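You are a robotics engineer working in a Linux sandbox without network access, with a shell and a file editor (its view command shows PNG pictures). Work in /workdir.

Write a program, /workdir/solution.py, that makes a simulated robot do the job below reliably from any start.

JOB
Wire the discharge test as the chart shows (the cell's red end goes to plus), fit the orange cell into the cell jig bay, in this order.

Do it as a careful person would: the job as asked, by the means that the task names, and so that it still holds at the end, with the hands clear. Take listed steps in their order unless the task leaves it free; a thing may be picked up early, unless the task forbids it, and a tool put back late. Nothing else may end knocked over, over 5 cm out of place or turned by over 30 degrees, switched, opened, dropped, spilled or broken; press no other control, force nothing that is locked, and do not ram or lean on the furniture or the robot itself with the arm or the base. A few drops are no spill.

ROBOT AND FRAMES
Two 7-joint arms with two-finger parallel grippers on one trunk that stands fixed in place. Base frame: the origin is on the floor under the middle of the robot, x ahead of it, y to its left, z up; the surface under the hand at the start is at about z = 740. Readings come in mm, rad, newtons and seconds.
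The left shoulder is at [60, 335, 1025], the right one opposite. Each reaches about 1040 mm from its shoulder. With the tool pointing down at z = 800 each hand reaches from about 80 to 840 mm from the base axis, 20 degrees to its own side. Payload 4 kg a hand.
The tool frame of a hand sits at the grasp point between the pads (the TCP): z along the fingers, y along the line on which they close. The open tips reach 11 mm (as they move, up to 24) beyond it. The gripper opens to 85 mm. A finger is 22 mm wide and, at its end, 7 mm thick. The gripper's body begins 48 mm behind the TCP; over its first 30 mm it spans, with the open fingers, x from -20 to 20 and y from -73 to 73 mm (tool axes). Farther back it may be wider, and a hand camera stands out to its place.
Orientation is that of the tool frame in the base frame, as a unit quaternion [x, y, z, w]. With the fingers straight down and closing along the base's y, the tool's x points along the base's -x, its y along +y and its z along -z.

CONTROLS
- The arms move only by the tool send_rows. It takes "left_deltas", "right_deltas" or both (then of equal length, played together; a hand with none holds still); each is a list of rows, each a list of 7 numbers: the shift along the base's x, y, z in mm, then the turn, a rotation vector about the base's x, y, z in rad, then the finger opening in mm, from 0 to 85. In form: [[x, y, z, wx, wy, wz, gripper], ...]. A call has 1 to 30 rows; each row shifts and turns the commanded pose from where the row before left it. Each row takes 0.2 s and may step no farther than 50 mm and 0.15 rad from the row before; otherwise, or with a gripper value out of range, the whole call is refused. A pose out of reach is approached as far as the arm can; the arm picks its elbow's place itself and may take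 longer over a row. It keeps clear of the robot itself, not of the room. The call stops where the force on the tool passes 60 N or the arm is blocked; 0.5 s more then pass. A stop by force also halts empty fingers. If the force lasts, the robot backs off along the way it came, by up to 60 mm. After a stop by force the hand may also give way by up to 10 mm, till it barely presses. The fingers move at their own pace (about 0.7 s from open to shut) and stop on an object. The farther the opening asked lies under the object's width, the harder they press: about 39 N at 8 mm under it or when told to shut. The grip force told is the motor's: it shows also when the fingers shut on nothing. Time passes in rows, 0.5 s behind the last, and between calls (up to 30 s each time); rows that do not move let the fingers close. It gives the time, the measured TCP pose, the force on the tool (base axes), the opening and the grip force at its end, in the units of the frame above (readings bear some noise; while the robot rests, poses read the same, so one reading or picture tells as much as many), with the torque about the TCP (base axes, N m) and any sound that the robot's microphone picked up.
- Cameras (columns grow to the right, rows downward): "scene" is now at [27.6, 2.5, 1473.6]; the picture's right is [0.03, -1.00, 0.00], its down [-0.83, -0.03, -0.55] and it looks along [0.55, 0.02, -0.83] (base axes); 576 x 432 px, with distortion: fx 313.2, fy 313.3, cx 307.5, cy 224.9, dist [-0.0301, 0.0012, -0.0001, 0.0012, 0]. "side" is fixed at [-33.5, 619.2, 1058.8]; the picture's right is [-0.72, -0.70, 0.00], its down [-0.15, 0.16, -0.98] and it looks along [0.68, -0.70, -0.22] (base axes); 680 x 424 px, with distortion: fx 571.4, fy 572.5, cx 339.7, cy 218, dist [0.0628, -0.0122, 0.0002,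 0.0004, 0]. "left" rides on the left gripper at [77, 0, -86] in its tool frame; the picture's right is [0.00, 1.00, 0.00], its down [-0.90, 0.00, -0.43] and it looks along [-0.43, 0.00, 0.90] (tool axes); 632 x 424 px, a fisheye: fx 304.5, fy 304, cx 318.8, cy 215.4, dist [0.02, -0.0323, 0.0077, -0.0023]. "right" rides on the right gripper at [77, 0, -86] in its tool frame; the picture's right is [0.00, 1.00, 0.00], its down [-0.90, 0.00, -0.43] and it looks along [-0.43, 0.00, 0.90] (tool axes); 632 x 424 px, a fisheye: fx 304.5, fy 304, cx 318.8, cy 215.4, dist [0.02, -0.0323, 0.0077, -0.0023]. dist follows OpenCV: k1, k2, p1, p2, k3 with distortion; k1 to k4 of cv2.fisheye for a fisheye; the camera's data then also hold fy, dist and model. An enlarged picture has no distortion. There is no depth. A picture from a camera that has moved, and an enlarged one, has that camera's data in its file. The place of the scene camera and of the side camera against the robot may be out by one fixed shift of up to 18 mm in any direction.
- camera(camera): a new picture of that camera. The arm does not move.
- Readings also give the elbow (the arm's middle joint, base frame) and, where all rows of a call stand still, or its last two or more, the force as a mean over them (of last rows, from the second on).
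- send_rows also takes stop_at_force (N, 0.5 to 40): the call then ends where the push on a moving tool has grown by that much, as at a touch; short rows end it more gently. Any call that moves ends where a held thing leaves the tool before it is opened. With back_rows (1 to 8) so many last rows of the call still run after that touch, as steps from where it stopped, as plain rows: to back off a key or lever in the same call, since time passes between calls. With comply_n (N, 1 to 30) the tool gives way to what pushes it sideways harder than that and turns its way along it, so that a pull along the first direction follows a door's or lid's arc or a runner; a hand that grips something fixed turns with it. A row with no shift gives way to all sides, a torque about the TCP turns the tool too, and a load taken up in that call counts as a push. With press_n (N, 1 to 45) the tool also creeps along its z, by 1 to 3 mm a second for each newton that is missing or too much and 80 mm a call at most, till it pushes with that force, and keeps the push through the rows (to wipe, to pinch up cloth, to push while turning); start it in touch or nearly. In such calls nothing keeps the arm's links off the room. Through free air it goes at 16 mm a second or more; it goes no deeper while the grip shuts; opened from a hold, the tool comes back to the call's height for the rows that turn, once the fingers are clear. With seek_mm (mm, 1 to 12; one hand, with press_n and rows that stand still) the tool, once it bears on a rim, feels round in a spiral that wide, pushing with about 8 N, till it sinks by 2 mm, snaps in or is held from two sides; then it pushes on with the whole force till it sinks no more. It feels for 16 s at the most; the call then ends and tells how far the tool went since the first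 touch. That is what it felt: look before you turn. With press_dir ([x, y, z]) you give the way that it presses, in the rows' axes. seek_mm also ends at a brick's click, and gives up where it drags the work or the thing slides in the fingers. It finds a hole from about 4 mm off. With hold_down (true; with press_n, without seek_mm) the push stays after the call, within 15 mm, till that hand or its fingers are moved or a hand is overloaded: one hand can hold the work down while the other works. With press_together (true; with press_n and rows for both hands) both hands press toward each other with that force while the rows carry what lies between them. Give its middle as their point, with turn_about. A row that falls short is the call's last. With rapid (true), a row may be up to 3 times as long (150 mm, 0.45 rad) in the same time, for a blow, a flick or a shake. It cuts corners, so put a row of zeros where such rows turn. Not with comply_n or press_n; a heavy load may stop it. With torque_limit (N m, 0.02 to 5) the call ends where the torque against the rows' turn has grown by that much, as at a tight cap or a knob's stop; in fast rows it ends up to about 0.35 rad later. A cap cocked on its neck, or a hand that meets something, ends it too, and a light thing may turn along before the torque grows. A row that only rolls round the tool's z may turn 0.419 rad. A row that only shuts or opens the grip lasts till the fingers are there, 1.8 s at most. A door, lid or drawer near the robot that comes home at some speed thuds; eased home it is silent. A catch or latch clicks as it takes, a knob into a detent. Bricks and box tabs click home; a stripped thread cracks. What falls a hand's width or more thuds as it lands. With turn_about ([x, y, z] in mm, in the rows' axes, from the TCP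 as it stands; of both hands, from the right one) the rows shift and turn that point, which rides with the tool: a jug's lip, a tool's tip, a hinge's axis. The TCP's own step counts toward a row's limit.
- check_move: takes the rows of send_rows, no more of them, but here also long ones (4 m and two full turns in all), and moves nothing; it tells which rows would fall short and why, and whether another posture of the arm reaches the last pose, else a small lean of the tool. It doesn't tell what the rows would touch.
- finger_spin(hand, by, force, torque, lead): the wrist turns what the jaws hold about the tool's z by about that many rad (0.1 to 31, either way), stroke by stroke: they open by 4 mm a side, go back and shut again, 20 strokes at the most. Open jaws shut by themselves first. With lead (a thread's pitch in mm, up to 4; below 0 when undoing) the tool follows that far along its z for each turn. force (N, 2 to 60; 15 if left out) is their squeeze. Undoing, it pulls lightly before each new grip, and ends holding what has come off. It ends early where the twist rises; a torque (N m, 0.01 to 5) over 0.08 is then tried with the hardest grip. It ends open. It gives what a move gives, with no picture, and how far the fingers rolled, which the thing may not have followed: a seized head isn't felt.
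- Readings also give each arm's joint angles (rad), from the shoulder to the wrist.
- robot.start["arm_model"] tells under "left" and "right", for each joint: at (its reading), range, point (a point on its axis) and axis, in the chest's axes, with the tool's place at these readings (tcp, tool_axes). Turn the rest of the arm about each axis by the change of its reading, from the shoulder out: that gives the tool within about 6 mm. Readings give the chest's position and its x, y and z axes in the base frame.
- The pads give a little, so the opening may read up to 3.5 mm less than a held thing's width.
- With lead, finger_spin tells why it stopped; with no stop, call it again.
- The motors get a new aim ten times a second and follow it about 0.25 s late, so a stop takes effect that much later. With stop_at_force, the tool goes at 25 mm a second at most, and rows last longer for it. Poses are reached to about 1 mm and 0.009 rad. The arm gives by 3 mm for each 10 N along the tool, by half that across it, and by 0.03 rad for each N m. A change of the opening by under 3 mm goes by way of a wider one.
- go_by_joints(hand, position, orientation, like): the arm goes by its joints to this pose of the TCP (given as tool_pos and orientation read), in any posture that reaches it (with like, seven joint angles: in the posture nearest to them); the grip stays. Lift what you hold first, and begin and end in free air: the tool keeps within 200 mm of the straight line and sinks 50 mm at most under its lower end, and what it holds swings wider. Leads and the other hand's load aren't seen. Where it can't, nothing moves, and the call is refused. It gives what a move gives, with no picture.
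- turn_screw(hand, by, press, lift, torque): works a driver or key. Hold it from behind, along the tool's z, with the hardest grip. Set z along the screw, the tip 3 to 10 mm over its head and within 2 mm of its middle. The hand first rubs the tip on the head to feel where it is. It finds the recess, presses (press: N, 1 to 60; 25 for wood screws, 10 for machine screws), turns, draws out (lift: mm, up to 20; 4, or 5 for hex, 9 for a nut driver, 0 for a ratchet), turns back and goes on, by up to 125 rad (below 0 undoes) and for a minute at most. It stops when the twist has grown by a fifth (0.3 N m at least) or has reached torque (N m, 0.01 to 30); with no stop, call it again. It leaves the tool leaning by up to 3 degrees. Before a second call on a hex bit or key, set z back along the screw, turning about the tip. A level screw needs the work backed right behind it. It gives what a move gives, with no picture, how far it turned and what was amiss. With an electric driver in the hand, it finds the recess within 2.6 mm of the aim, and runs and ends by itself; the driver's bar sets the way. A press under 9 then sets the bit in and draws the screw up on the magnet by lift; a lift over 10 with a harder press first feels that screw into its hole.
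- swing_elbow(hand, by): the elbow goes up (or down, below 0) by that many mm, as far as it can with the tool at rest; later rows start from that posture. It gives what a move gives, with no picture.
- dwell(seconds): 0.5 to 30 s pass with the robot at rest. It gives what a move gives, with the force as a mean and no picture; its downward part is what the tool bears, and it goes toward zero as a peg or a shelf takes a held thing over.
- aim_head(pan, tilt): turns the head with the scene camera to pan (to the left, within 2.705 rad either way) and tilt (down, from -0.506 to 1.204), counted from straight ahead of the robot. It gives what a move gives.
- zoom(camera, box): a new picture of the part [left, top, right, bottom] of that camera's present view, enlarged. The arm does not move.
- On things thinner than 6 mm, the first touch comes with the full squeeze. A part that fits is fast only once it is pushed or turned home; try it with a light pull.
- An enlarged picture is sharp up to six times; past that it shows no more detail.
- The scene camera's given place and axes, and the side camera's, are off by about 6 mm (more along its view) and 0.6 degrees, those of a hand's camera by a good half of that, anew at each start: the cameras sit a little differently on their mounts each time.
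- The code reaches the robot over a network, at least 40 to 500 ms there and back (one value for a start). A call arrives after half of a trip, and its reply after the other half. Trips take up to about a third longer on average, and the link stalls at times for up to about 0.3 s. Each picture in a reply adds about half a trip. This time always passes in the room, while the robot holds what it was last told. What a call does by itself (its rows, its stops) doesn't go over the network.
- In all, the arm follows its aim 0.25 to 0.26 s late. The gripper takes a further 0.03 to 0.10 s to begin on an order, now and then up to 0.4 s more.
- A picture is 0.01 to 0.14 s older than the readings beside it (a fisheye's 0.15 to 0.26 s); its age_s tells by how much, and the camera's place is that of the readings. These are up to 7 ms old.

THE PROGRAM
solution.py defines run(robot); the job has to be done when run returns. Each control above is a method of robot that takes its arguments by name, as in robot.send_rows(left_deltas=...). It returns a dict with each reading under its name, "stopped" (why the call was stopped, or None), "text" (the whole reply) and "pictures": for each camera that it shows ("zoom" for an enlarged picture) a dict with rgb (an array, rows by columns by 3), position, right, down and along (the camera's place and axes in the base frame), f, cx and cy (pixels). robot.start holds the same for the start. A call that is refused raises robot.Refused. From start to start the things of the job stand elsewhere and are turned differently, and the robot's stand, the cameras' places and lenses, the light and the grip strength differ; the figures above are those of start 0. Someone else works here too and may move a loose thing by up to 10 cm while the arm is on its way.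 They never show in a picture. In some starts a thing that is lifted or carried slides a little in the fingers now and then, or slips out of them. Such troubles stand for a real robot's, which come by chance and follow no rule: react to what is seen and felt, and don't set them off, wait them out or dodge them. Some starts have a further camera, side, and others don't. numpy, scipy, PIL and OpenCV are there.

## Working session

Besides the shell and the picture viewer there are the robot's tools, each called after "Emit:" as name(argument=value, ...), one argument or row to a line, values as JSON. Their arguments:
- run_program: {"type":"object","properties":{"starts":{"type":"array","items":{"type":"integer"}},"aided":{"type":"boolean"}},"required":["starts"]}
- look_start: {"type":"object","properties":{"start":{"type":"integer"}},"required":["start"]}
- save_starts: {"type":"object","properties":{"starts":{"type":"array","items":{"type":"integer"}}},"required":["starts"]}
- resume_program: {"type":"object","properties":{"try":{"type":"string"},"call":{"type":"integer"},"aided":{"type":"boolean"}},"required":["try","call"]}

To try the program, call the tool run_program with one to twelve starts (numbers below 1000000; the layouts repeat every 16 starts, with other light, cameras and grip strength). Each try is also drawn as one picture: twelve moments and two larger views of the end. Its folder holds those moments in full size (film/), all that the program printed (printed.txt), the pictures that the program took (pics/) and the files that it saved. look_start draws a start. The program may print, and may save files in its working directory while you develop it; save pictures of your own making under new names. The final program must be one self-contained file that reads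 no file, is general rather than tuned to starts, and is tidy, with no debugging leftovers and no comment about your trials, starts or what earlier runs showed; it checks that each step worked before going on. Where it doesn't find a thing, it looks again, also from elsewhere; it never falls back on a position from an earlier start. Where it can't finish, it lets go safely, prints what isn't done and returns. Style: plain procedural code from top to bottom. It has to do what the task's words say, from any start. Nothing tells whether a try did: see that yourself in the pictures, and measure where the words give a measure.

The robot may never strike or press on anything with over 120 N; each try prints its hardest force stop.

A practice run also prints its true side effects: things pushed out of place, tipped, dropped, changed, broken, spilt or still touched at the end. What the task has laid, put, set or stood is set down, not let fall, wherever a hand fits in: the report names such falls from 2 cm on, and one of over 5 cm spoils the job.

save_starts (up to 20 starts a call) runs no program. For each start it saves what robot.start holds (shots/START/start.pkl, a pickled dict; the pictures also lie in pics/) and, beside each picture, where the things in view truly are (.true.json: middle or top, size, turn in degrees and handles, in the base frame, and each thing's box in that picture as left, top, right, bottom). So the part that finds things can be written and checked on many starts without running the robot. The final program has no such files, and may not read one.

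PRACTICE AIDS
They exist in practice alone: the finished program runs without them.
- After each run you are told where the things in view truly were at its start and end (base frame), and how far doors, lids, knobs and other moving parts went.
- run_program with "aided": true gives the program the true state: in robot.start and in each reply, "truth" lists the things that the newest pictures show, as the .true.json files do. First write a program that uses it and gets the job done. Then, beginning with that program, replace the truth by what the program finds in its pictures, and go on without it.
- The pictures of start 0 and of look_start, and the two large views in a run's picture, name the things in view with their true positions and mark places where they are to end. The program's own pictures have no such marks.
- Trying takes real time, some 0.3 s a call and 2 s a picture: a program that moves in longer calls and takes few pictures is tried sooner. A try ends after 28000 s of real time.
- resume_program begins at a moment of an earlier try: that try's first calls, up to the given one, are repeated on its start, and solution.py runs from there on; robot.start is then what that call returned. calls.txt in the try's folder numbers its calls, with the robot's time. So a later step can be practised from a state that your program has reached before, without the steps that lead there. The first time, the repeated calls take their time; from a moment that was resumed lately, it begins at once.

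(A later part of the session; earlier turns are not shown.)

Emit:
run_program(
  starts=[1,2,3,4,5,6,7,9,10,12],
  aided=true,
)

```text
start 1: the program ran to its end; ended at 487 s after 311 calls; force stops 0; side effects: none; picture: runs/008_start1/film.png
truly, at the start (base frame, mm): green jumper lead middle [331.0, 204.0, 743.0]; green plug middle [428.0, 211.0, 746.0], turned -101.0 degrees; green plug middle [419.0, 162.0, 746.0], turned -100.0 degrees; yellow jumper lead middle [308.0, 40.0, 743.0]; yellow plug middle [380.0, 105.0, 746.0], turned -62.0 degrees; yellow plug middle [403.0, 61.0, 746.0], turned -62.0 degrees; black jumper lead middle [330.0, -26.0, 746.0]; black plug middle [423.0, -3.0, 746.0], turned -88.0 degrees; black plug middle [424.0, -53.0, 746.0], turned -88.0 degrees; red jumper lead middle [263.0, -65.0, 743.0]; red plug middle [360.0, -68.0, 746.0], turned -106.0 degrees; red plug middle [346.0, -116.0, 746.0], turned -106.0 degrees; white jumper lead middle [335.0, -185.0, 743.0]; white plug middle [432.0, -179.0, 746.0], turned -101.0 degrees; white plug middle [422.0, -228.0, 746.0], turned -101.0 degrees; orange cell middle [474.0, 284.0, 754.0], turned -74.0 degrees
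truly, at the end (base frame, mm): green jumper lead middle [401.0, 148.0, 766.0]; green plug middle [493.0, 198.0, 776.0], turned -90.0 degrees; green plug middle [493.0, 98.0, 776.0], turned -90.0 degrees; yellow jumper lead middle [401.0, 108.0, 765.0]; yellow plug middle [493.0, 158.0, 776.0], turned -90.0 degrees; yellow plug middle [493.0, 58.0, 776.0], turned -90.0 degrees; black jumper lead middle [401.0, -26.0, 768.0]; black plug middle [493.0, 18.0, 776.0], turned -90.0 degrees; black plug middle [493.0, -77.0, 776.0], turned -90.0 degrees; red jumper lead middle [376.0, -164.0, 754.0]; red plug middle [386.0, -51.0, 746.0], turned -18.0 degrees; red plug middle [491.0, -172.0, 776.0], turned -89.0 degrees; white jumper lead middle [392.0, -202.0, 753.0]; white plug middle [474.0, -159.0, 746.0], turned -79.0 degrees; white plug middle [493.0, -212.0, 776.0], turned -90.0 degrees; orange cell middle [474.0, 284.0, 754.0], turned -74.0 degrees

start 2: the program ran to its end; ended at 472 s after 367 calls; force stops 0; side effects: none; picture: runs/008_start2/film.png
truly, at the start (base frame, mm): green jumper lead middle [384.0, 187.0, 743.0]; green plug middle [480.0, 195.0, 746.0], turned -100.0 degrees; green plug middle [472.0, 146.0, 746.0], turned -100.0 degrees; yellow jumper lead middle [451.0, 117.0, 743.0]; yellow plug middle [550.0, 129.0, 746.0], turned -103.0 degrees; yellow plug middle [539.0, 80.0, 746.0], turned -103.0 degrees; black jumper lead middle [414.0, -49.0, 743.0]; black plug middle [495.0, 8.0, 746.0], turned -69.0 degrees; black plug middle [510.0, -39.0, 746.0], turned -70.0 degrees; red jumper lead middle [434.0, -67.0, 744.0]; red plug middle [528.0, -88.0, 746.0], turned -118.0 degrees; red plug middle [505.0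, -133.0, 746.0], turned -117.0 degrees; white jumper lead middle [358.0, -178.0, 742.0]; white plug middle [455.0, -181.0, 746.0], turned -107.0 degrees; white plug middle [440.0, -229.0, 746.0], turned -107.0 degrees; orange cell middle [529.0, 275.0, 754.0], turned -98.0 degrees
truly, at the end (base frame, mm): green jumper lead middle [502.0, 150.0, 763.0]; green plug middle [593.0, 198.0, 776.0], turned -90.0 degrees; green plug middle [593.0, 98.0, 776.0], turned -90.0 degrees; yellow jumper lead middle [503.0, 102.0, 762.0]; yellow plug middle [593.0, 158.0, 776.0], turned -90.0 degrees; yellow plug middle [593.0, 58.0, 776.0], turned -90.0 degrees; black jumper lead middle [501.0, -29.0, 763.0]; black plug middle [593.0, 18.0, 776.0], turned -90.0 degrees; black plug middle [593.0, -77.0, 776.0], turned -90.0 degrees; red jumper lead middle [503.0, -101.0, 766.0]; red plug middle [586.0, -23.0, 775.0], turned -87.0 degrees; red plug middle [593.0, -172.0, 776.0], turned -90.0 degrees; white jumper lead middle [501.0, -164.0, 765.0]; white plug middle [593.0, -117.0, 776.0], turned -90.0 degrees; white plug middle [593.0, -212.0, 776.0], turned -90.0 degrees; orange cell middle [529.0, 275.0, 754.0], turned -98.0 degrees

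start 3: the program ran to its end; ended at 451 s after 348 calls; force stops 0; side effects: none; picture: runs/008_start3/film.png
truly, at the start (base frame, mm): green jumper lead middle [358.0, 181.0, 743.0]; green plug middle [447.0, 226.0, 746.0], turned -86.0 degrees; green plug middle [451.0, 176.0, 746.0], turned -86.0 degrees; yellow jumper lead middle [346.0, 70.0, 743.0]; yellow plug middle [440.0, 93.0, 746.0], turned -91.0 degrees; yellow plug middle [439.0, 43.0, 746.0], turned -91.0 degrees; black jumper lead middle [329.0, -21.0, 743.0]; black plug middle [426.0, -7.0, 746.0], turned -97.0 degrees; black plug middle [420.0, -57.0, 746.0], turned -97.0 degrees; red jumper lead middle [313.0, -148.0, 743.0]; red plug middle [409.0, -149.0, 746.0], turned -105.0 degrees; red plug middle [396.0, -197.0, 746.0], turned -105.0 degrees; white jumper lead middle [290.0, -293.0, 743.0]; white plug middle [381.0, -258.0, 746.0], turned -84.0 degrees; white plug middle [386.0, -307.0, 746.0], turned -84.0 degrees; orange cell middle [331.0, 235.0, 754.0], turned -104.0 degrees
truly, at the end (base frame, mm): green jumper lead middle [404.0, 117.0, 753.0]; green plug middle [493.0, 148.0, 776.0], turned -90.0 degrees; green plug middle [467.0, 174.0, 746.0], turned -43.0 degrees; yellow jumper lead middle [402.0, 58.0, 762.0]; yellow plug middle [493.0, 108.0, 776.0], turned -90.0 degrees; yellow plug middle [493.0, 8.0, 776.0], turned -90.0 degrees; black jumper lead middle [439.0, -68.0, 818.0]; black plug middle [493.0, -32.0, 776.0], turned -90.0 degrees; black plug middle [493.0, -127.0, 776.0], turned -90.0 degrees; red jumper lead middle [403.0, -150.0, 766.0]; red plug middle [487.0, -72.0, 776.0], turned -88.0 degrees; red plug middle [493.0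, -222.0, 776.0], turned -90.0 degrees; white jumper lead middle [401.0, -215.0, 763.0]; white plug middle [493.0, -167.0, 776.0], turned -90.0 degrees; white plug middle [493.0, -262.0, 776.0], turned -90.0 degrees; orange cell middle [331.0, 235.0, 754.0], turned -104.0 degrees

start 4: the program ran to its end; ended at 419 s after 323 calls; force stops 0; side effects: none; picture: runs/008_start4/film.png
truly, at the start (base frame, mm): green jumper lead middle [318.0, 182.0, 743.0]; green plug middle [413.0, 204.0, 746.0], turned -92.0 degrees; green plug middle [411.0, 154.0, 746.0], turned -92.0 degrees; yellow jumper lead middle [298.0, 70.0, 743.0]; yellow plug middle [383.0, 118.0, 746.0], turned -76.0 degrees; yellow plug middle [395.0, 69.0, 746.0], turned -76.0 degrees; black jumper lead middle [339.0, 18.0, 743.0]; black plug middle [438.0, 12.0, 746.0], turned -127.0 degrees; black plug middle [408.0, -28.0, 746.0], turned -127.0 degrees; red jumper lead middle [280.0, -83.0, 743.0]; red plug middle [377.0, -78.0, 746.0], turned -102.0 degrees; red plug middle [367.0, -127.0, 746.0], turned -102.0 degrees; white jumper lead middle [357.0, -264.0, 743.0]; white plug middle [435.0, -211.0, 746.0], turned -66.0 degrees; white plug middle [456.0, -256.0, 746.0], turned -66.0 degrees; orange cell middle [403.0, 265.0, 754.0], turned -83.0 degrees
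truly, at the end (base frame, mm): green jumper lead middle [401.0, 148.0, 766.0]; green plug middle [493.0, 198.0, 776.0], turned -90.0 degrees; green plug middle [493.0, 98.0, 776.0], turned -90.0 degrees; yellow jumper lead middle [402.0, 108.0, 764.0]; yellow plug middle [493.0, 158.0, 776.0], turned -90.0 degrees; yellow plug middle [493.0, 58.0, 776.0], turned -90.0 degrees; black jumper lead middle [406.0, -50.0, 766.0]; black plug middle [493.0, 18.0, 776.0], turned -90.0 degrees; black plug middle [493.0, -77.0, 776.0], turned -90.0 degrees; red jumper lead middle [407.0, -97.0, 764.0]; red plug middle [493.0, -22.0, 776.0], turned -90.0 degrees; red plug middle [493.0, -172.0, 776.0], turned -90.0 degrees; white jumper lead middle [395.0, -191.0, 753.0]; white plug middle [478.0, -204.0, 746.0], turned -109.0 degrees; white plug middle [493.0, -212.0, 776.0], turned -90.0 degrees; orange cell middle [403.0, 265.0, 754.0], turned -83.0 degrees

start 5: the program ran to its end; ended at 362 s after 311 calls; force stops 0; side effects: none; picture: runs/008_start5/film.png
truly, at the start (base frame, mm): green jumper lead middle [331.0, 153.0, 743.0]; green plug middle [416.0, 199.0, 746.0], turned -76.0 degrees; green plug middle [428.0, 151.0, 746.0], turned -76.0 degrees; yellow jumper lead middle [366.0, 89.0, 743.0]; yellow plug middle [462.0, 104.0, 746.0], turned -96.0 degrees; yellow plug middle [457.0, 54.0, 746.0], turned -96.0 degrees; black jumper lead middle [412.0, 1.0, 743.0]; black plug middle [509.0, 9.0, 746.0], turned -100.0 degrees; black plug middle [500.0, -40.0, 746.0], turned -100.0 degrees; red jumper lead middle [320.0, -70.0, 743.0]; red plug middle [417.0, -72.0, 746.0], turned -106.0 degrees; red plug middle [403.0, -120.0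, 746.0], turned -106.0 degrees; white jumper lead middle [408.0, -132.0, 743.0]; white plug middle [505.0, -125.0, 746.0], turned -101.0 degrees; white plug middle [496.0, -174.0, 746.0], turned -101.0 degrees; orange cell middle [393.0, 256.0, 754.0], turned -79.0 degrees
truly, at the end (base frame, mm): green jumper lead middle [438.0, 183.0, 753.0]; green plug middle [543.0, 198.0, 776.0], turned -90.0 degrees; green plug middle [508.0, 113.0, 746.0], turned -116.0 degrees; yellow jumper lead middle [443.0, 71.0, 753.0]; yellow plug middle [527.0, 96.0, 746.0], turned -92.0 degrees; yellow plug middle [543.0, 58.0, 776.0], turned -90.0 degrees; black jumper lead middle [451.0, -29.0, 764.0]; black plug middle [543.0, 18.0, 776.0], turned -90.0 degrees; black plug middle [543.0, -77.0, 776.0], turned -90.0 degrees; red jumper lead middle [430.0, -156.0, 756.0]; red plug middle [449.0, -46.0, 747.0], turned -24.0 degrees; red plug middle [543.0, -172.0, 776.0], turned -90.0 degrees; white jumper lead middle [443.0, -136.0, 751.0]; white plug middle [543.0, -117.0, 776.0], turned -90.0 degrees; white plug middle [525.0, -184.0, 746.0], turned -101.0 degrees; orange cell middle [393.0, 256.0, 754.0], turned -79.0 degrees

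start 6: the program ran to its end; ended at 385 s after 300 calls; force stops 0; side effects: none; picture: runs/008_start6/film.png
truly, at the start (base frame, mm): green jumper lead middle [387.0, 153.0, 743.0]; green plug middle [484.0, 151.0, 746.0], turned -107.0 degrees; green plug middle [470.0, 103.0, 746.0], turned -107.0 degrees; yellow jumper lead middle [391.0, 39.0, 743.0]; yellow plug middle [485.0, 64.0, 746.0], turned -90.0 degrees; yellow plug middle [485.0, 14.0, 746.0], turned -90.0 degrees; black jumper lead middle [350.0, -32.0, 743.0]; black plug middle [447.0, -28.0, 746.0], turned -102.0 degrees; black plug middle [437.0, -77.0, 746.0], turned -102.0 degrees; red jumper lead middle [403.0, -105.0, 743.0]; red plug middle [500.0, -99.0, 746.0], turned -104.0 degrees; red plug middle [489.0, -147.0, 746.0], turned -103.0 degrees; white jumper lead middle [352.0, -274.0, 743.0]; white plug middle [449.0, -269.0, 746.0], turned -102.0 degrees; white plug middle [438.0, -318.0, 746.0], turned -102.0 degrees; orange cell middle [368.0, 208.0, 754.0], turned -86.0 degrees
truly, at the end (base frame, mm): green jumper lead middle [441.0, 131.0, 753.0]; green plug middle [543.0, 148.0, 776.0], turned -90.0 degrees; green plug middle [521.0, 81.0, 746.0], turned -105.0 degrees; yellow jumper lead middle [446.0, 43.0, 754.0]; yellow plug middle [528.0, 111.0, 747.0], turned -68.0 degrees; yellow plug middle [543.0, 8.0, 776.0], turned -90.0 degrees; black jumper lead middle [451.0, -79.0, 762.0]; black plug middle [543.0, -32.0, 776.0], turned -90.0 degrees; black plug middle [542.0, -127.0, 776.0], turned -90.0 degrees; red jumper lead middle [442.0, -196.0, 753.0]; red plug middle [508.0, -106.0, 746.0], turned -51.0 degrees; red plug middle [543.0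, -222.0, 776.0], turned -90.0 degrees; white jumper lead middle [444.0, -249.0, 753.0]; white plug middle [528.0, -250.0, 746.0], turned -108.0 degrees; white plug middle [543.0, -262.0, 776.0], turned -90.0 degrees; orange cell middle [368.0, 208.0, 754.0], turned -86.0 degrees

start 7: the program ran to its end; ended at 399 s after 358 calls; force stops 0; side effects: none; picture: runs/008_start7/film.png
truly, at the start (base frame, mm): green jumper lead middle [281.0, 172.0, 743.0]; green plug middle [378.0, 166.0, 746.0], turned -108.0 degrees; green plug middle [364.0, 122.0, 746.0], turned -105.0 degrees; yellow jumper lead middle [349.0, 84.0, 743.0]; yellow plug middle [446.0, 90.0, 746.0], turned -99.0 degrees; yellow plug middle [435.0, 41.0, 746.0], turned -102.0 degrees; black jumper lead middle [348.0, -34.0, 743.0]; black plug middle [440.0, -2.0, 746.0], turned -86.0 degrees; black plug middle [443.0, -52.0, 746.0], turned -86.0 degrees; red jumper lead middle [344.0, -162.0, 743.0]; red plug middle [440.0, -149.0, 746.0], turned -97.0 degrees; red plug middle [433.0, -199.0, 746.0], turned -97.0 degrees; white jumper lead middle [293.0, -290.0, 743.0]; white plug middle [360.0, -220.0, 746.0], turned -58.0 degrees; white plug middle [386.0, -262.0, 746.0], turned -58.0 degrees; orange cell middle [373.0, 221.0, 754.0], turned -91.0 degrees
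truly, at the end (base frame, mm): green jumper lead middle [420.0, 69.0, 785.0]; green plug middle [493.0, 148.0, 776.0], turned -89.0 degrees; green plug middle [492.0, 48.0, 776.0], turned -90.0 degrees; yellow jumper lead middle [399.0, 61.0, 765.0]; yellow plug middle [493.0, 108.0, 776.0], turned -90.0 degrees; yellow plug middle [488.0, 8.0, 776.0], turned -91.0 degrees; black jumper lead middle [401.0, -79.0, 764.0]; black plug middle [493.0, -32.0, 776.0], turned -90.0 degrees; black plug middle [493.0, -127.0, 776.0], turned -90.0 degrees; red jumper lead middle [406.0, -147.0, 768.0]; red plug middle [493.0, -72.0, 776.0], turned -89.0 degrees; red plug middle [493.0, -222.0, 776.0], turned -91.0 degrees; white jumper lead middle [401.0, -214.0, 765.0]; white plug middle [493.0, -167.0, 776.0], turned -90.0 degrees; white plug middle [493.0, -262.0, 776.0], turned -90.0 degrees; orange cell middle [373.0, 219.0, 754.0], turned -91.0 degrees

start 9: the program ran to its end; ended at 430 s after 339 calls; force stops 0; side effects: none; picture: runs/008_start9/film.png
truly, at the start (base frame, mm): green jumper lead middle [303.0, 101.0, 743.0]; green plug middle [373.0, 168.0, 746.0], turned -61.0 degrees; green plug middle [397.0, 124.0, 746.0], turned -61.0 degrees; yellow jumper lead middle [317.0, 24.0, 743.0]; yellow plug middle [411.0, 49.0, 746.0], turned -90.0 degrees; yellow plug middle [411.0, -1.0, 746.0], turned -90.0 degrees; black jumper lead middle [351.0, -55.0, 743.0]; black plug middle [448.0, -50.0, 746.0], turned -102.0 degrees; black plug middle [438.0, -99.0, 746.0], turned -102.0 degrees; red jumper lead middle [359.0, -208.0, 743.0]; red plug middle [436.0, -149.0, 746.0], turned -67.0 degrees; red plug middle [455.0,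 -195.0, 746.0], turned -67.0 degrees; white jumper lead middle [281.0, -245.0, 743.0]; white plug middle [374.0, -221.0, 747.0], turned -91.0 degrees; white plug middle [376.0, -271.0, 746.0], turned -90.0 degrees; orange cell middle [502.0, 224.0, 754.0], turned -73.0 degrees
truly, at the end (base frame, mm): green jumper lead middle [401.0, 98.0, 766.0]; green plug middle [493.0, 148.0, 776.0], turned -90.0 degrees; green plug middle [493.0, 48.0, 776.0], turned -90.0 degrees; yellow jumper lead middle [402.0, 58.0, 764.0]; yellow plug middle [493.0, 108.0, 776.0], turned -90.0 degrees; yellow plug middle [493.0, 8.0, 776.0], turned -90.0 degrees; black jumper lead middle [401.0, -79.0, 763.0]; black plug middle [493.0, -32.0, 776.0], turned -90.0 degrees; black plug middle [493.0, -127.0, 776.0], turned -90.0 degrees; red jumper lead middle [406.0, -147.0, 767.0]; red plug middle [493.0, -72.0, 776.0], turned -90.0 degrees; red plug middle [493.0, -222.0, 776.0], turned -90.0 degrees; white jumper lead middle [401.0, -214.0, 764.0]; white plug middle [493.0, -167.0, 776.0], turned -90.0 degrees; white plug middle [493.0, -262.0, 776.0], turned -90.0 degrees; orange cell middle [502.0, 224.0, 754.0], turned -73.0 degrees

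start 10: the program ran to its end; ended at 382 s after 329 calls; force stops 0; side effects: none; picture: runs/008_start10/film.png
truly, at the start (base frame, mm): green jumper lead middle [341.0, 143.0, 743.0]; green plug middle [437.0, 160.0, 746.0], turned -95.0 degrees; green plug middle [433.0, 110.0, 746.0], turned -95.0 degrees; yellow jumper lead middle [292.0, 17.0, 743.0]; yellow plug middle [386.0, 42.0, 746.0], turned -90.0 degrees; yellow plug middle [386.0, -8.0, 746.0], turned -90.0 degrees; black jumper lead middle [354.0, -73.0, 743.0]; black plug middle [447.0, -54.0, 746.0], turned -89.0 degrees; black plug middle [449.0, -104.0, 746.0], turned -89.0 degrees; red jumper lead middle [271.0, -121.0, 743.0]; red plug middle [367.0, -108.0, 746.0], turned -97.0 degrees; red plug middle [360.0, -158.0, 746.0], turned -97.0 degrees; white jumper lead middle [327.0, -314.0, 743.0]; white plug middle [412.0, -267.0, 746.0], turned -75.0 degrees; white plug middle [425.0, -315.0, 746.0], turned -75.0 degrees; orange cell middle [378.0, 230.0, 754.0], turned -62.0 degrees
truly, at the end (base frame, mm): green jumper lead middle [401.0, 98.0, 766.0]; green plug middle [493.0, 148.0, 776.0], turned -90.0 degrees; green plug middle [493.0, 48.0, 776.0], turned -90.0 degrees; yellow jumper lead middle [401.0, 58.0, 764.0]; yellow plug middle [493.0, 108.0, 776.0], turned -90.0 degrees; yellow plug middle [493.0, 8.0, 776.0], turned -90.0 degrees; black jumper lead middle [401.0, -74.0, 765.0]; black plug middle [493.0, -32.0, 776.0], turned -90.0 degrees; black plug middle [493.0, -127.0, 776.0], turned -90.0 degrees; red jumper lead middle [375.0, -209.0, 753.0]; red plug middle [383.0, -97.0, 746.0], turned -21.0 degrees; red plug middle [492.0,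 -222.0, 776.0], turned -90.0 degrees; white jumper lead middle [392.0, -249.0, 752.0]; white plug middle [477.0, -231.0, 746.0], turned -97.0 degrees; white plug middle [492.0, -262.0, 776.0], turned -89.0 degrees; orange cell middle [378.0, 230.0, 754.0], turned -62.0 degrees

start 12: the program ran to its end; ended at 380 s after 331 calls; force stops 0; side effects: none; picture: runs/008_start12/film.png
truly, at the start (base frame, mm): green jumper lead middle [237.0, 133.0, 743.0]; green plug middle [330.0, 162.0, 746.0], turned -88.0 degrees; green plug middle [332.0, 112.0, 746.0], turned -88.0 degrees; yellow jumper lead middle [298.0, 13.0, 743.0]; yellow plug middle [377.0, 74.0, 746.0], turned -66.0 degrees; yellow plug middle [392.0, 26.0, 746.0], turned -67.0 degrees; black jumper lead middle [261.0, -55.0, 743.0]; black plug middle [359.0, -51.0, 746.0], turned -101.0 degrees; black plug middle [347.0, -97.0, 746.0], turned -102.0 degrees; red jumper lead middle [275.0, -209.0, 743.0]; red plug middle [350.0, -147.0, 746.0], turned -66.0 degrees; red plug middle [371.0, -193.0, 746.0], turned -66.0 degrees; white jumper lead middle [280.0, -316.0, 743.0]; white plug middle [361.0, -268.0, 746.0], turned -69.0 degrees; white plug middle [379.0, -315.0, 746.0], turned -69.0 degrees; orange cell middle [348.0, 206.0, 754.0], turned -85.0 degrees
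truly, at the end (base frame, mm): green jumper lead middle [351.0, 98.0, 765.0]; green plug middle [443.0, 148.0, 776.0], turned -90.0 degrees; green plug middle [443.0, 48.0, 776.0], turned -90.0 degrees; yellow jumper lead middle [352.0, 58.0, 764.0]; yellow plug middle [443.0, 108.0, 776.0], turned -89.0 degrees; yellow plug middle [443.0, 8.0, 776.0], turned -90.0 degrees; black jumper lead middle [378.0, -66.0, 774.0]; black plug middle [443.0, -32.0, 776.0], turned -90.0 degrees; black plug middle [442.0, -127.0, 776.0], turned -90.0 degrees; red jumper lead middle [348.0, -185.0, 752.0]; red plug middle [431.0, -113.0, 746.0], turned -66.0 degrees; red plug middle [443.0, -222.0, 776.0], turned -90.0 degrees; white jumper lead middle [347.0, -237.0, 753.0]; white plug middle [429.0, -257.0, 746.0], turned -113.0 degrees; white plug middle [443.0, -262.0, 776.0], turned -90.0 degrees; orange cell middle [348.0, 209.0, 754.0], turned -85.0 degrees
```

```bash
cd /workdir; cut -c1-200 runs/008_start1/out.txt; grep -h bench runs/008*/out.txt
```

```text
posture left [-0.1  0.2 -0.7  1.4  0.1  1.5  2.6] [-0.5  0.7 -1.5  1.6  0.6  1.5  2.1] 0.0 3.2 None
posture right [ 0.1  0.3 -0.5  1.3  0.2  1.5  2.5] [-0.5  0.7 -1.5  1.6  0.6  1.5  2.1] 3.2 6.8 None
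      * 19.9 right [ -61.3 -160.7  127.8] ['right hand out of reach, approached as far as the arm can: row 5 (row 5: joint 4 at its end (1 is at the shoul']
bench [501.12, 38.06, 740.24] -0.17 mount [ 1.2  0.6 -6.3] [ 0.2 -0.4  0.6] miss 0.31 [6, 8, 5, 6, 5, 6]
bench [500.31, 38.94, 740.7] -0.08 mount [ 0.9  0.9 -0.4] [ 0.1 -0.1  0. ] miss 0.31 [6, 8, 6, 6, 5, 6]
green V- [-72.6 172.    5.3] -11 90
      * 107.6 left [-22.5 159.2  59. ] ['heard: snap']
   w 12.0 12.0 [ 9.7 -1.1 -0.6] [15.4 -0.7 -0.7] True [-0.5, -2.2, 0.4]
green S- [-33.4  92.    5.3] -17 90
      * 152.1 left [-22.5  59.1  59.1] ['heard: snap']
   w 12.1 12.1 [10.7 -1.2 -0.8] [15.8 -1.1 -0.7] True [-0.9, -0.4, -0.7]
yellow S+ [-97.3  21.9   5.3] 28 90
      * 194.2 left [-22.2  19.   59.2] ['heard: snap']
   w 11.9 11.9 [10.5 -1.3 -0.6] [15.7 -1.4 -0.4] True [-0.8, -1.9, -0.6]
yellow V+ [-82.5 121.9   5.3] 50 90
      * 239.6 left [-22.4 119.2  60.1] ['heard: snap']
   w 12.0 12.0 [10.4 -0.8 -0.2] [15.9 -0.8 -0.4] True [0.0, -1.9, -1.1]
posture right [-0.9  1.  -1.9  1.6  1.   1.9  2.2] [-0.5  0.7 -1.5  1.6  0.7  1.5  2.1] 246.5 249.6 None
black F- [-78.  -41.3   5.8] 2 90
      * 285.2 right [-23.2 -20.1  59.7] ['heard: snap']
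   w 12.0 12.0 [ 9.9 -0.5 -0.3] [15.2 -0.6 -0.1] True [-0.4, -0.4, -0.4]
black IN [ -57.8 -106.2    5.8] -33 90
      * 325.7 right [ -22.3 -114.9   59.7] ['heard: snap']
   w 12.1 12.1 [10.8  0.  -0.2] [16.   0.  -0.1] True [-0.3, -0.1, 0.2]
red L+ [-154.7 -154.5    5.8] -16 90
      * 371.1 right [ -23.1 -209.9   59.8] ['heard: snap']
   w 12.1 12.1 [10.2 -0.6 -0.2] [15.8 -0.3  0.1] True [-1.3, -0.4, -0.2]
red F+ [-115.8  -89.4    5.8] 66 90
skip
white L- [ -78.3 -266.3    5.8] -11 90
      * 426.0 right [ -22.2 -250.4   60. ] ['heard: snap']
   w 12.0 12.0 [10.9 -0.3 -0.3] [15.9 -0.3  0. ] True [-1.4, -0.7, -0.5]
white OUT [ -30.5 -194.2    5.8] 13 90
stopped stopped in row 4 (right hand): the force on the tool changed
      * 453.4 right [ -45.2 -196.2   36.8] ['stopped in row 1 (right hand): the held thing left the tool; the commanded pose is now the measured one']
   bad width 0.0
bench [501.12, 38.06, 740.24] -0.17 mount [ 1.2  0.6 -6.3] [ 0.2 -0.4  0.6] miss 0.31 [6, 8, 5, 6, 5, 6]
bench [500.31, 38.94, 740.7] -0.08 mount [ 0.9  0.9 -0.4] [ 0.1 -0.1  0. ] miss 0.31 [6, 8, 6, 6, 5, 6]
bench [500.07, -12.31, 740.0] -0.01 mount [-0.2  0.5 -3.1] [-0.3 -0.1 -0.2] miss 0.44 [6, 8, 5, 6, 5, 6]
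bench [500.78, -11.3, 740.86] 0.06 mount [ 1.9 -2.7  1.3] [0.  0.1 0. ] miss 0.38 [6, 8, 6, 6, 5, 6]
bench [450.15, -11.81, 739.85] -0.15 mount [-0.2 -2.6  4.9] [-0.  -0.2  0.1] miss 0.45 [6, 8, 5, 6, 5, 6]
bench [450.55, -12.7, 740.15] 0.37 mount [-1.9  1.9  2.1] [-0.1  0.3 -0.1] miss 0.50 [6, 8, 6, 6, 5, 6]
bench [599.76, 38.29, 739.99] -0.25 mount [ 0.8  3.4 -3.4] [ 0.2 -0.2 -0.2] miss 0.51 [6, 8, 6, 5, 6]
bench [600.51, 37.66, 740.68] -0.09 mount [2.4 0.7 1.1] [ 0.3 -0.2 -0. ] miss 0.28 [6, 8, 5, 6, 5, 6]
bench [500.92, -11.84, 739.15] -0.05 mount [-2.7 -2.5 -2.2] [-0.1 -0.2  0. ] miss 0.30 [6, 7, 5, 6, 4, 6]
bench [499.65, -11.04, 741.02] 0.11 mount [ 2.6 -0.7  4.8] [-0.3  0.4  0.1] miss 0.29 [6, 7, 6, 6, 5, 6]
bench [500.0, 37.79, 740.26] 0.0 mount [-0.4  0.6 -4.7] [ 0.   0.3 -0. ] miss 0.23 [6, 8, 5, 6, 5, 6]
bench [500.87, 38.02, 740.56] 0.06 mount [-3.3  1.2  1.3] [-0.6  0.2  0. ] miss 0.36 [6, 8, 6, 6, 5, 6]
bench [550.86, 38.38, 739.3] -0.17 mount [-1.7 -0.1 -2.4] [ 0.1 -0.3  0.4] miss 0.23 [6, 7, 4, 6, 4, 6]
bench [549.65, 38.72, 740.55] 0.03 mount [ 1.2 -1.2 -3.6] [-0.2 -0.3 -0.1] miss 0.67 [6, 8, 6, 6, 5, 6]
bench [550.29, -11.67, 739.85] -0.05 mount [ 1.6 -1.   5.9] [0.4 0.1 0. ] miss 0.46 [6, 7, 6, 6, 5, 6]
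bench [550.09, -10.4, 739.87] 0.06 mount [ 1.9 -2.4  0.4] [ 0.2 -0.4 -0.2] miss 0.41 [6, 8, 6, 6, 5, 6]
bench [499.52, -11.56, 738.58] 0.1 mount [-0.4  1.5  0.3] [-0.2 -0.2  0.3] miss 0.38 [6, 8, 4, 6, 5, 6]
bench [500.07, -12.95, 740.68] 0.11 mount [-1.4 -1.2 -1.2] [-0.4 -0.2 -0.1] miss 0.31 [6, 8, 4, 6, 5, 6]
bench [500.1, -11.38, 739.77] -0.08 mount [-0.5 -1.2 -1.8] [ 0.3 -0.1 -0.2] miss 0.38 [6, 7, 5, 6, 5, 6]
bench [500.11, -11.93, 740.65] 0.21 mount [-0.1 -2.8  1.6] [ 0.2  0.1 -0.2] miss 0.33 [6, 8, 6, 6, 5, 6]
```

```bash
cd /workdir && ls && ls src runs && cat src/10_head.py src/20_motion.py
```

```text
__pycache__
e1.py
e2.py
e3.py
e4.py
e5.py
e6.py
geo1.py
geo2.py
lib.py
mk.sh
mont.py
pics
runs
shots
solution.py
src
start0
v
xlib.py
runs:
002_start0
003_start0
004_start0
005_start0
006_start1
007_start1
007_start2
007_start8
008_start1
008_start10
008_start12
008_start2
008_start3
008_start4
008_start5
008_start6
008_start7
008_start9

src:
10_head.py
20_motion.py
30_camera.py
40_survey.py
dev.py
"""Wire the four-wire discharge test as its chart shows, then fit the orange cell.

All work is planned in the bench frame. Its origin lies on the bench under the middle of the
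cell jig's front, x points into the instruments, y to the left and z up. Lengths are in mm,
angles in degrees. A tool pose is a place, a yaw about z and a forward lean of the fingers.
"""
import itertools

import cv2
import numpy as np
from scipy import ndimage, optimize, spatial
from scipy.spatial.transform import Rotation

# The instruments: each socket's y and whether its ring is red, each box's y span and height.
SOCKETS = {"V-": (160, False), "V+": (120, True), "S-": (60, False), "S+": (20, True),
           "F-": (-20, False), "F+": (-60, True), "IN": (-115, False), "OUT": (-155, False),
           "L+": (-210, True), "L-": (-250, False)}
SOCKET_Z = 36.0
SOCKET_RING = 17.0
BOXES = [(98, 182, 86), (-92, 92, 76), (-172, -98, 70), (-272, -188, 112)]

# The chart: each lead's left and right socket.
CHART = {"green": ("V-", "S-"), "yellow": ("V+", "S+"), "black": ("F-", "IN"),
         "red": ("F+", "L+"), "white": ("OUT", "L-")}

# The robot.
HANDS = ("left", "right")
SIDE = {"left": 1, "right": -1}
CAMERA_IN_TOOL = np.array([77.0, 0.0, -86.0])
POSTURE = [-0.4, 0.95, -1.25, 1.6, 0.95, 1.35, 2.15]
TIP_REACH = 24.5
FINGER_HALF_WIDTH = 11.0
BENCH_HEIGHT = 740.0
TRAVEL_Z = 150.0
UP = np.array([0.0, 0.0, 1.0])
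AHEAD = np.array([1.0, 0.0, 0.0])


class Trouble(Exception):
    """The job cannot go on."""


# ---------------------------------------------------------------- moving

def turn(axis, degrees):
    return Rotation.from_euler(axis, degrees, degrees=True).as_matrix()


def heading(yaw):
    return np.array([np.cos(np.radians(yaw)), np.sin(np.radians(yaw)), 0.0])


def tool_axes(yaw, lean):
    return turn("z", yaw) @ turn("y", 180.0 - lean)


def wrist_yaw(hand, yaw):
    """The same yaw within the span that this hand's wrist can turn through."""
    return SIDE[hand] * ((SIDE[hand] * yaw + 85.0) % 360.0 - 85.0)


def tool_frame(job, hand):
    """The measured place and axes of the tool in the bench frame."""
    origin, axes = job["bench"][hand]
    reading = job["reading"]
    place = axes.T @ (np.array(reading[hand + "_tool_pos"], float) - origin)
    return place, axes.T @ Rotation.from_quat(reading[hand + "_orientation"]).as_matrix()


def tool_pose(job, hand):
    place, axes = tool_frame(job, hand)
    yaw = np.degrees(np.arctan2(-axes[0, 1], axes[1, 1]))
    lean = np.degrees(np.arctan2(axes[:, 2] @ heading(yaw), -axes[2, 2]))
    return place, wrist_yaw(hand, yaw), lean


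def grip_width(job, hand):
    return job["reading"][hand + "_grip_width"]


def send(job, hand, steps, **options):
    """Play steps (shift and turn in the bench frame); tell whether they ran to their end."""
    axes = job["bench"][hand][1]
    rows = [[*map(float, axes @ s[:3]), *map(float, axes @ s[3:]), float(job["opening"][hand])]
            for s in np.array(steps, float)]
    for first in range(0, len(rows), 30):
        reply = job["robot"].send_rows(**{hand + "_deltas": rows[first:first + 30]}, **options)
        job["reading"] = reply
        if reply["stopped"]:
            return False
    return True


def rest(job, hand, rows=2, **options):
    return send(job, hand, np.zeros((rows, 6)), **options)


def set_grip(job, hand, opening):
    job["opening"][hand] = opening
    rest(job, hand, 1)


def path_steps(job, hand, place, yaw, lean, step):
    """Steps along a straight line from the measured pose to the given one."""
    start, axes = tool_frame(job, hand)
    _, yaw0, lean0 = tool_pose(job, hand)
    yaw = wrist_yaw(hand, yaw)
    angle = np.hypot(yaw - yaw0, lean - lean0)
    count = int(max(1, np.ceil(np.linalg.norm(place - start) / step), np.ceil(angle / 6.5)))
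    steps = []
    for share in np.arange(1, count + 1) / count:
        following = tool_axes(yaw0 + share * (yaw - yaw0), lean0 + share * (lean - lean0))
        steps.append([*(place - start) / count,
                      *Rotation.from_matrix(following @ axes.T).as_rotvec()])
        axes = following
    return steps


def move(job, hand, place, yaw=None, lean=None, step=40.0, within=None, still=0, **options):
    """Go to a pose and tell whether it was reached; with `within`, correct till it is that near."""
    _, yaw0, lean0 = tool_pose(job, hand)
    pose = np.array(place, float), yaw0 if yaw is None else yaw, lean0 if lean is None else lean
    for _ in range(4 if within else 2):
        steps = path_steps(job, hand, *pose, step) + [[0.0] * 6] * still
        if not send(job, hand, steps, **options):
            return False
        miss = np.linalg.norm(tool_frame(job, hand)[0] - pose[0])
        if miss < (within or 8.0):
            break
    return miss < 8.0 and abs(tool_pose(job, hand)[1] - wrist_yaw(hand, pose[1])) < 4


def shift(job, hand, by, **options):
    return move(job, hand, tool_frame(job, hand)[0] + by, **options)


def rise(job, hand, z, **options):
    """Go straight up, unless the tool is that high already."""
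    missing = z - tool_frame(job, hand)[0][2]
    return missing < 4 or shift(job, hand, missing * UP, **options)


def press(job, hand, way, force, rows=6, **options):
    direction = [float(c) for c in job["bench"][hand][1] @ way]
    return rest(job, hand, rows, press_n=force, press_dir=direction, **options)


def park(job, hand):
    """Take the hand up and to its own side, out of the way of the other."""
    origin, axes = job["bench"][hand]
    place = axes.T @ ([460.0, SIDE[hand] * 370.0, BENCH_HEIGHT + 290.0] - origin)
    if np.linalg.norm(tool_frame(job, hand)[0] - place) > 15:
        rise(job, hand, TRAVEL_Z)
        move(job, hand, place, 0.0, 0.0, step=48.0)


def mend_posture(job, hand):
    """Keep the elbow up and outward, where the arm has room in all its joints."""
    joints = job["reading"][hand + "_joint angles"]
    if joints[1] > 0.4 and -1.9 < joints[2] < -0.7 and abs(joints[4]) < 2:
        return
    rise(job, hand, TRAVEL_Z + 100)
    try:
        job["reading"] = job["robot"].go_by_joints(
            hand=hand, position=[430.0, SIDE[hand] * 200.0, BENCH_HEIGHT + 290.0],
            orientation=[0.0, 1.0, 0.0, 0.0], like=POSTURE)
    except job["robot"].Refused as refusal:
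        print(f"The {hand} arm keeps its posture: {refusal}")


def take_over(job, hand):
    park(job, "left" if hand == "right" else "right")
    mend_posture(job, hand)
```

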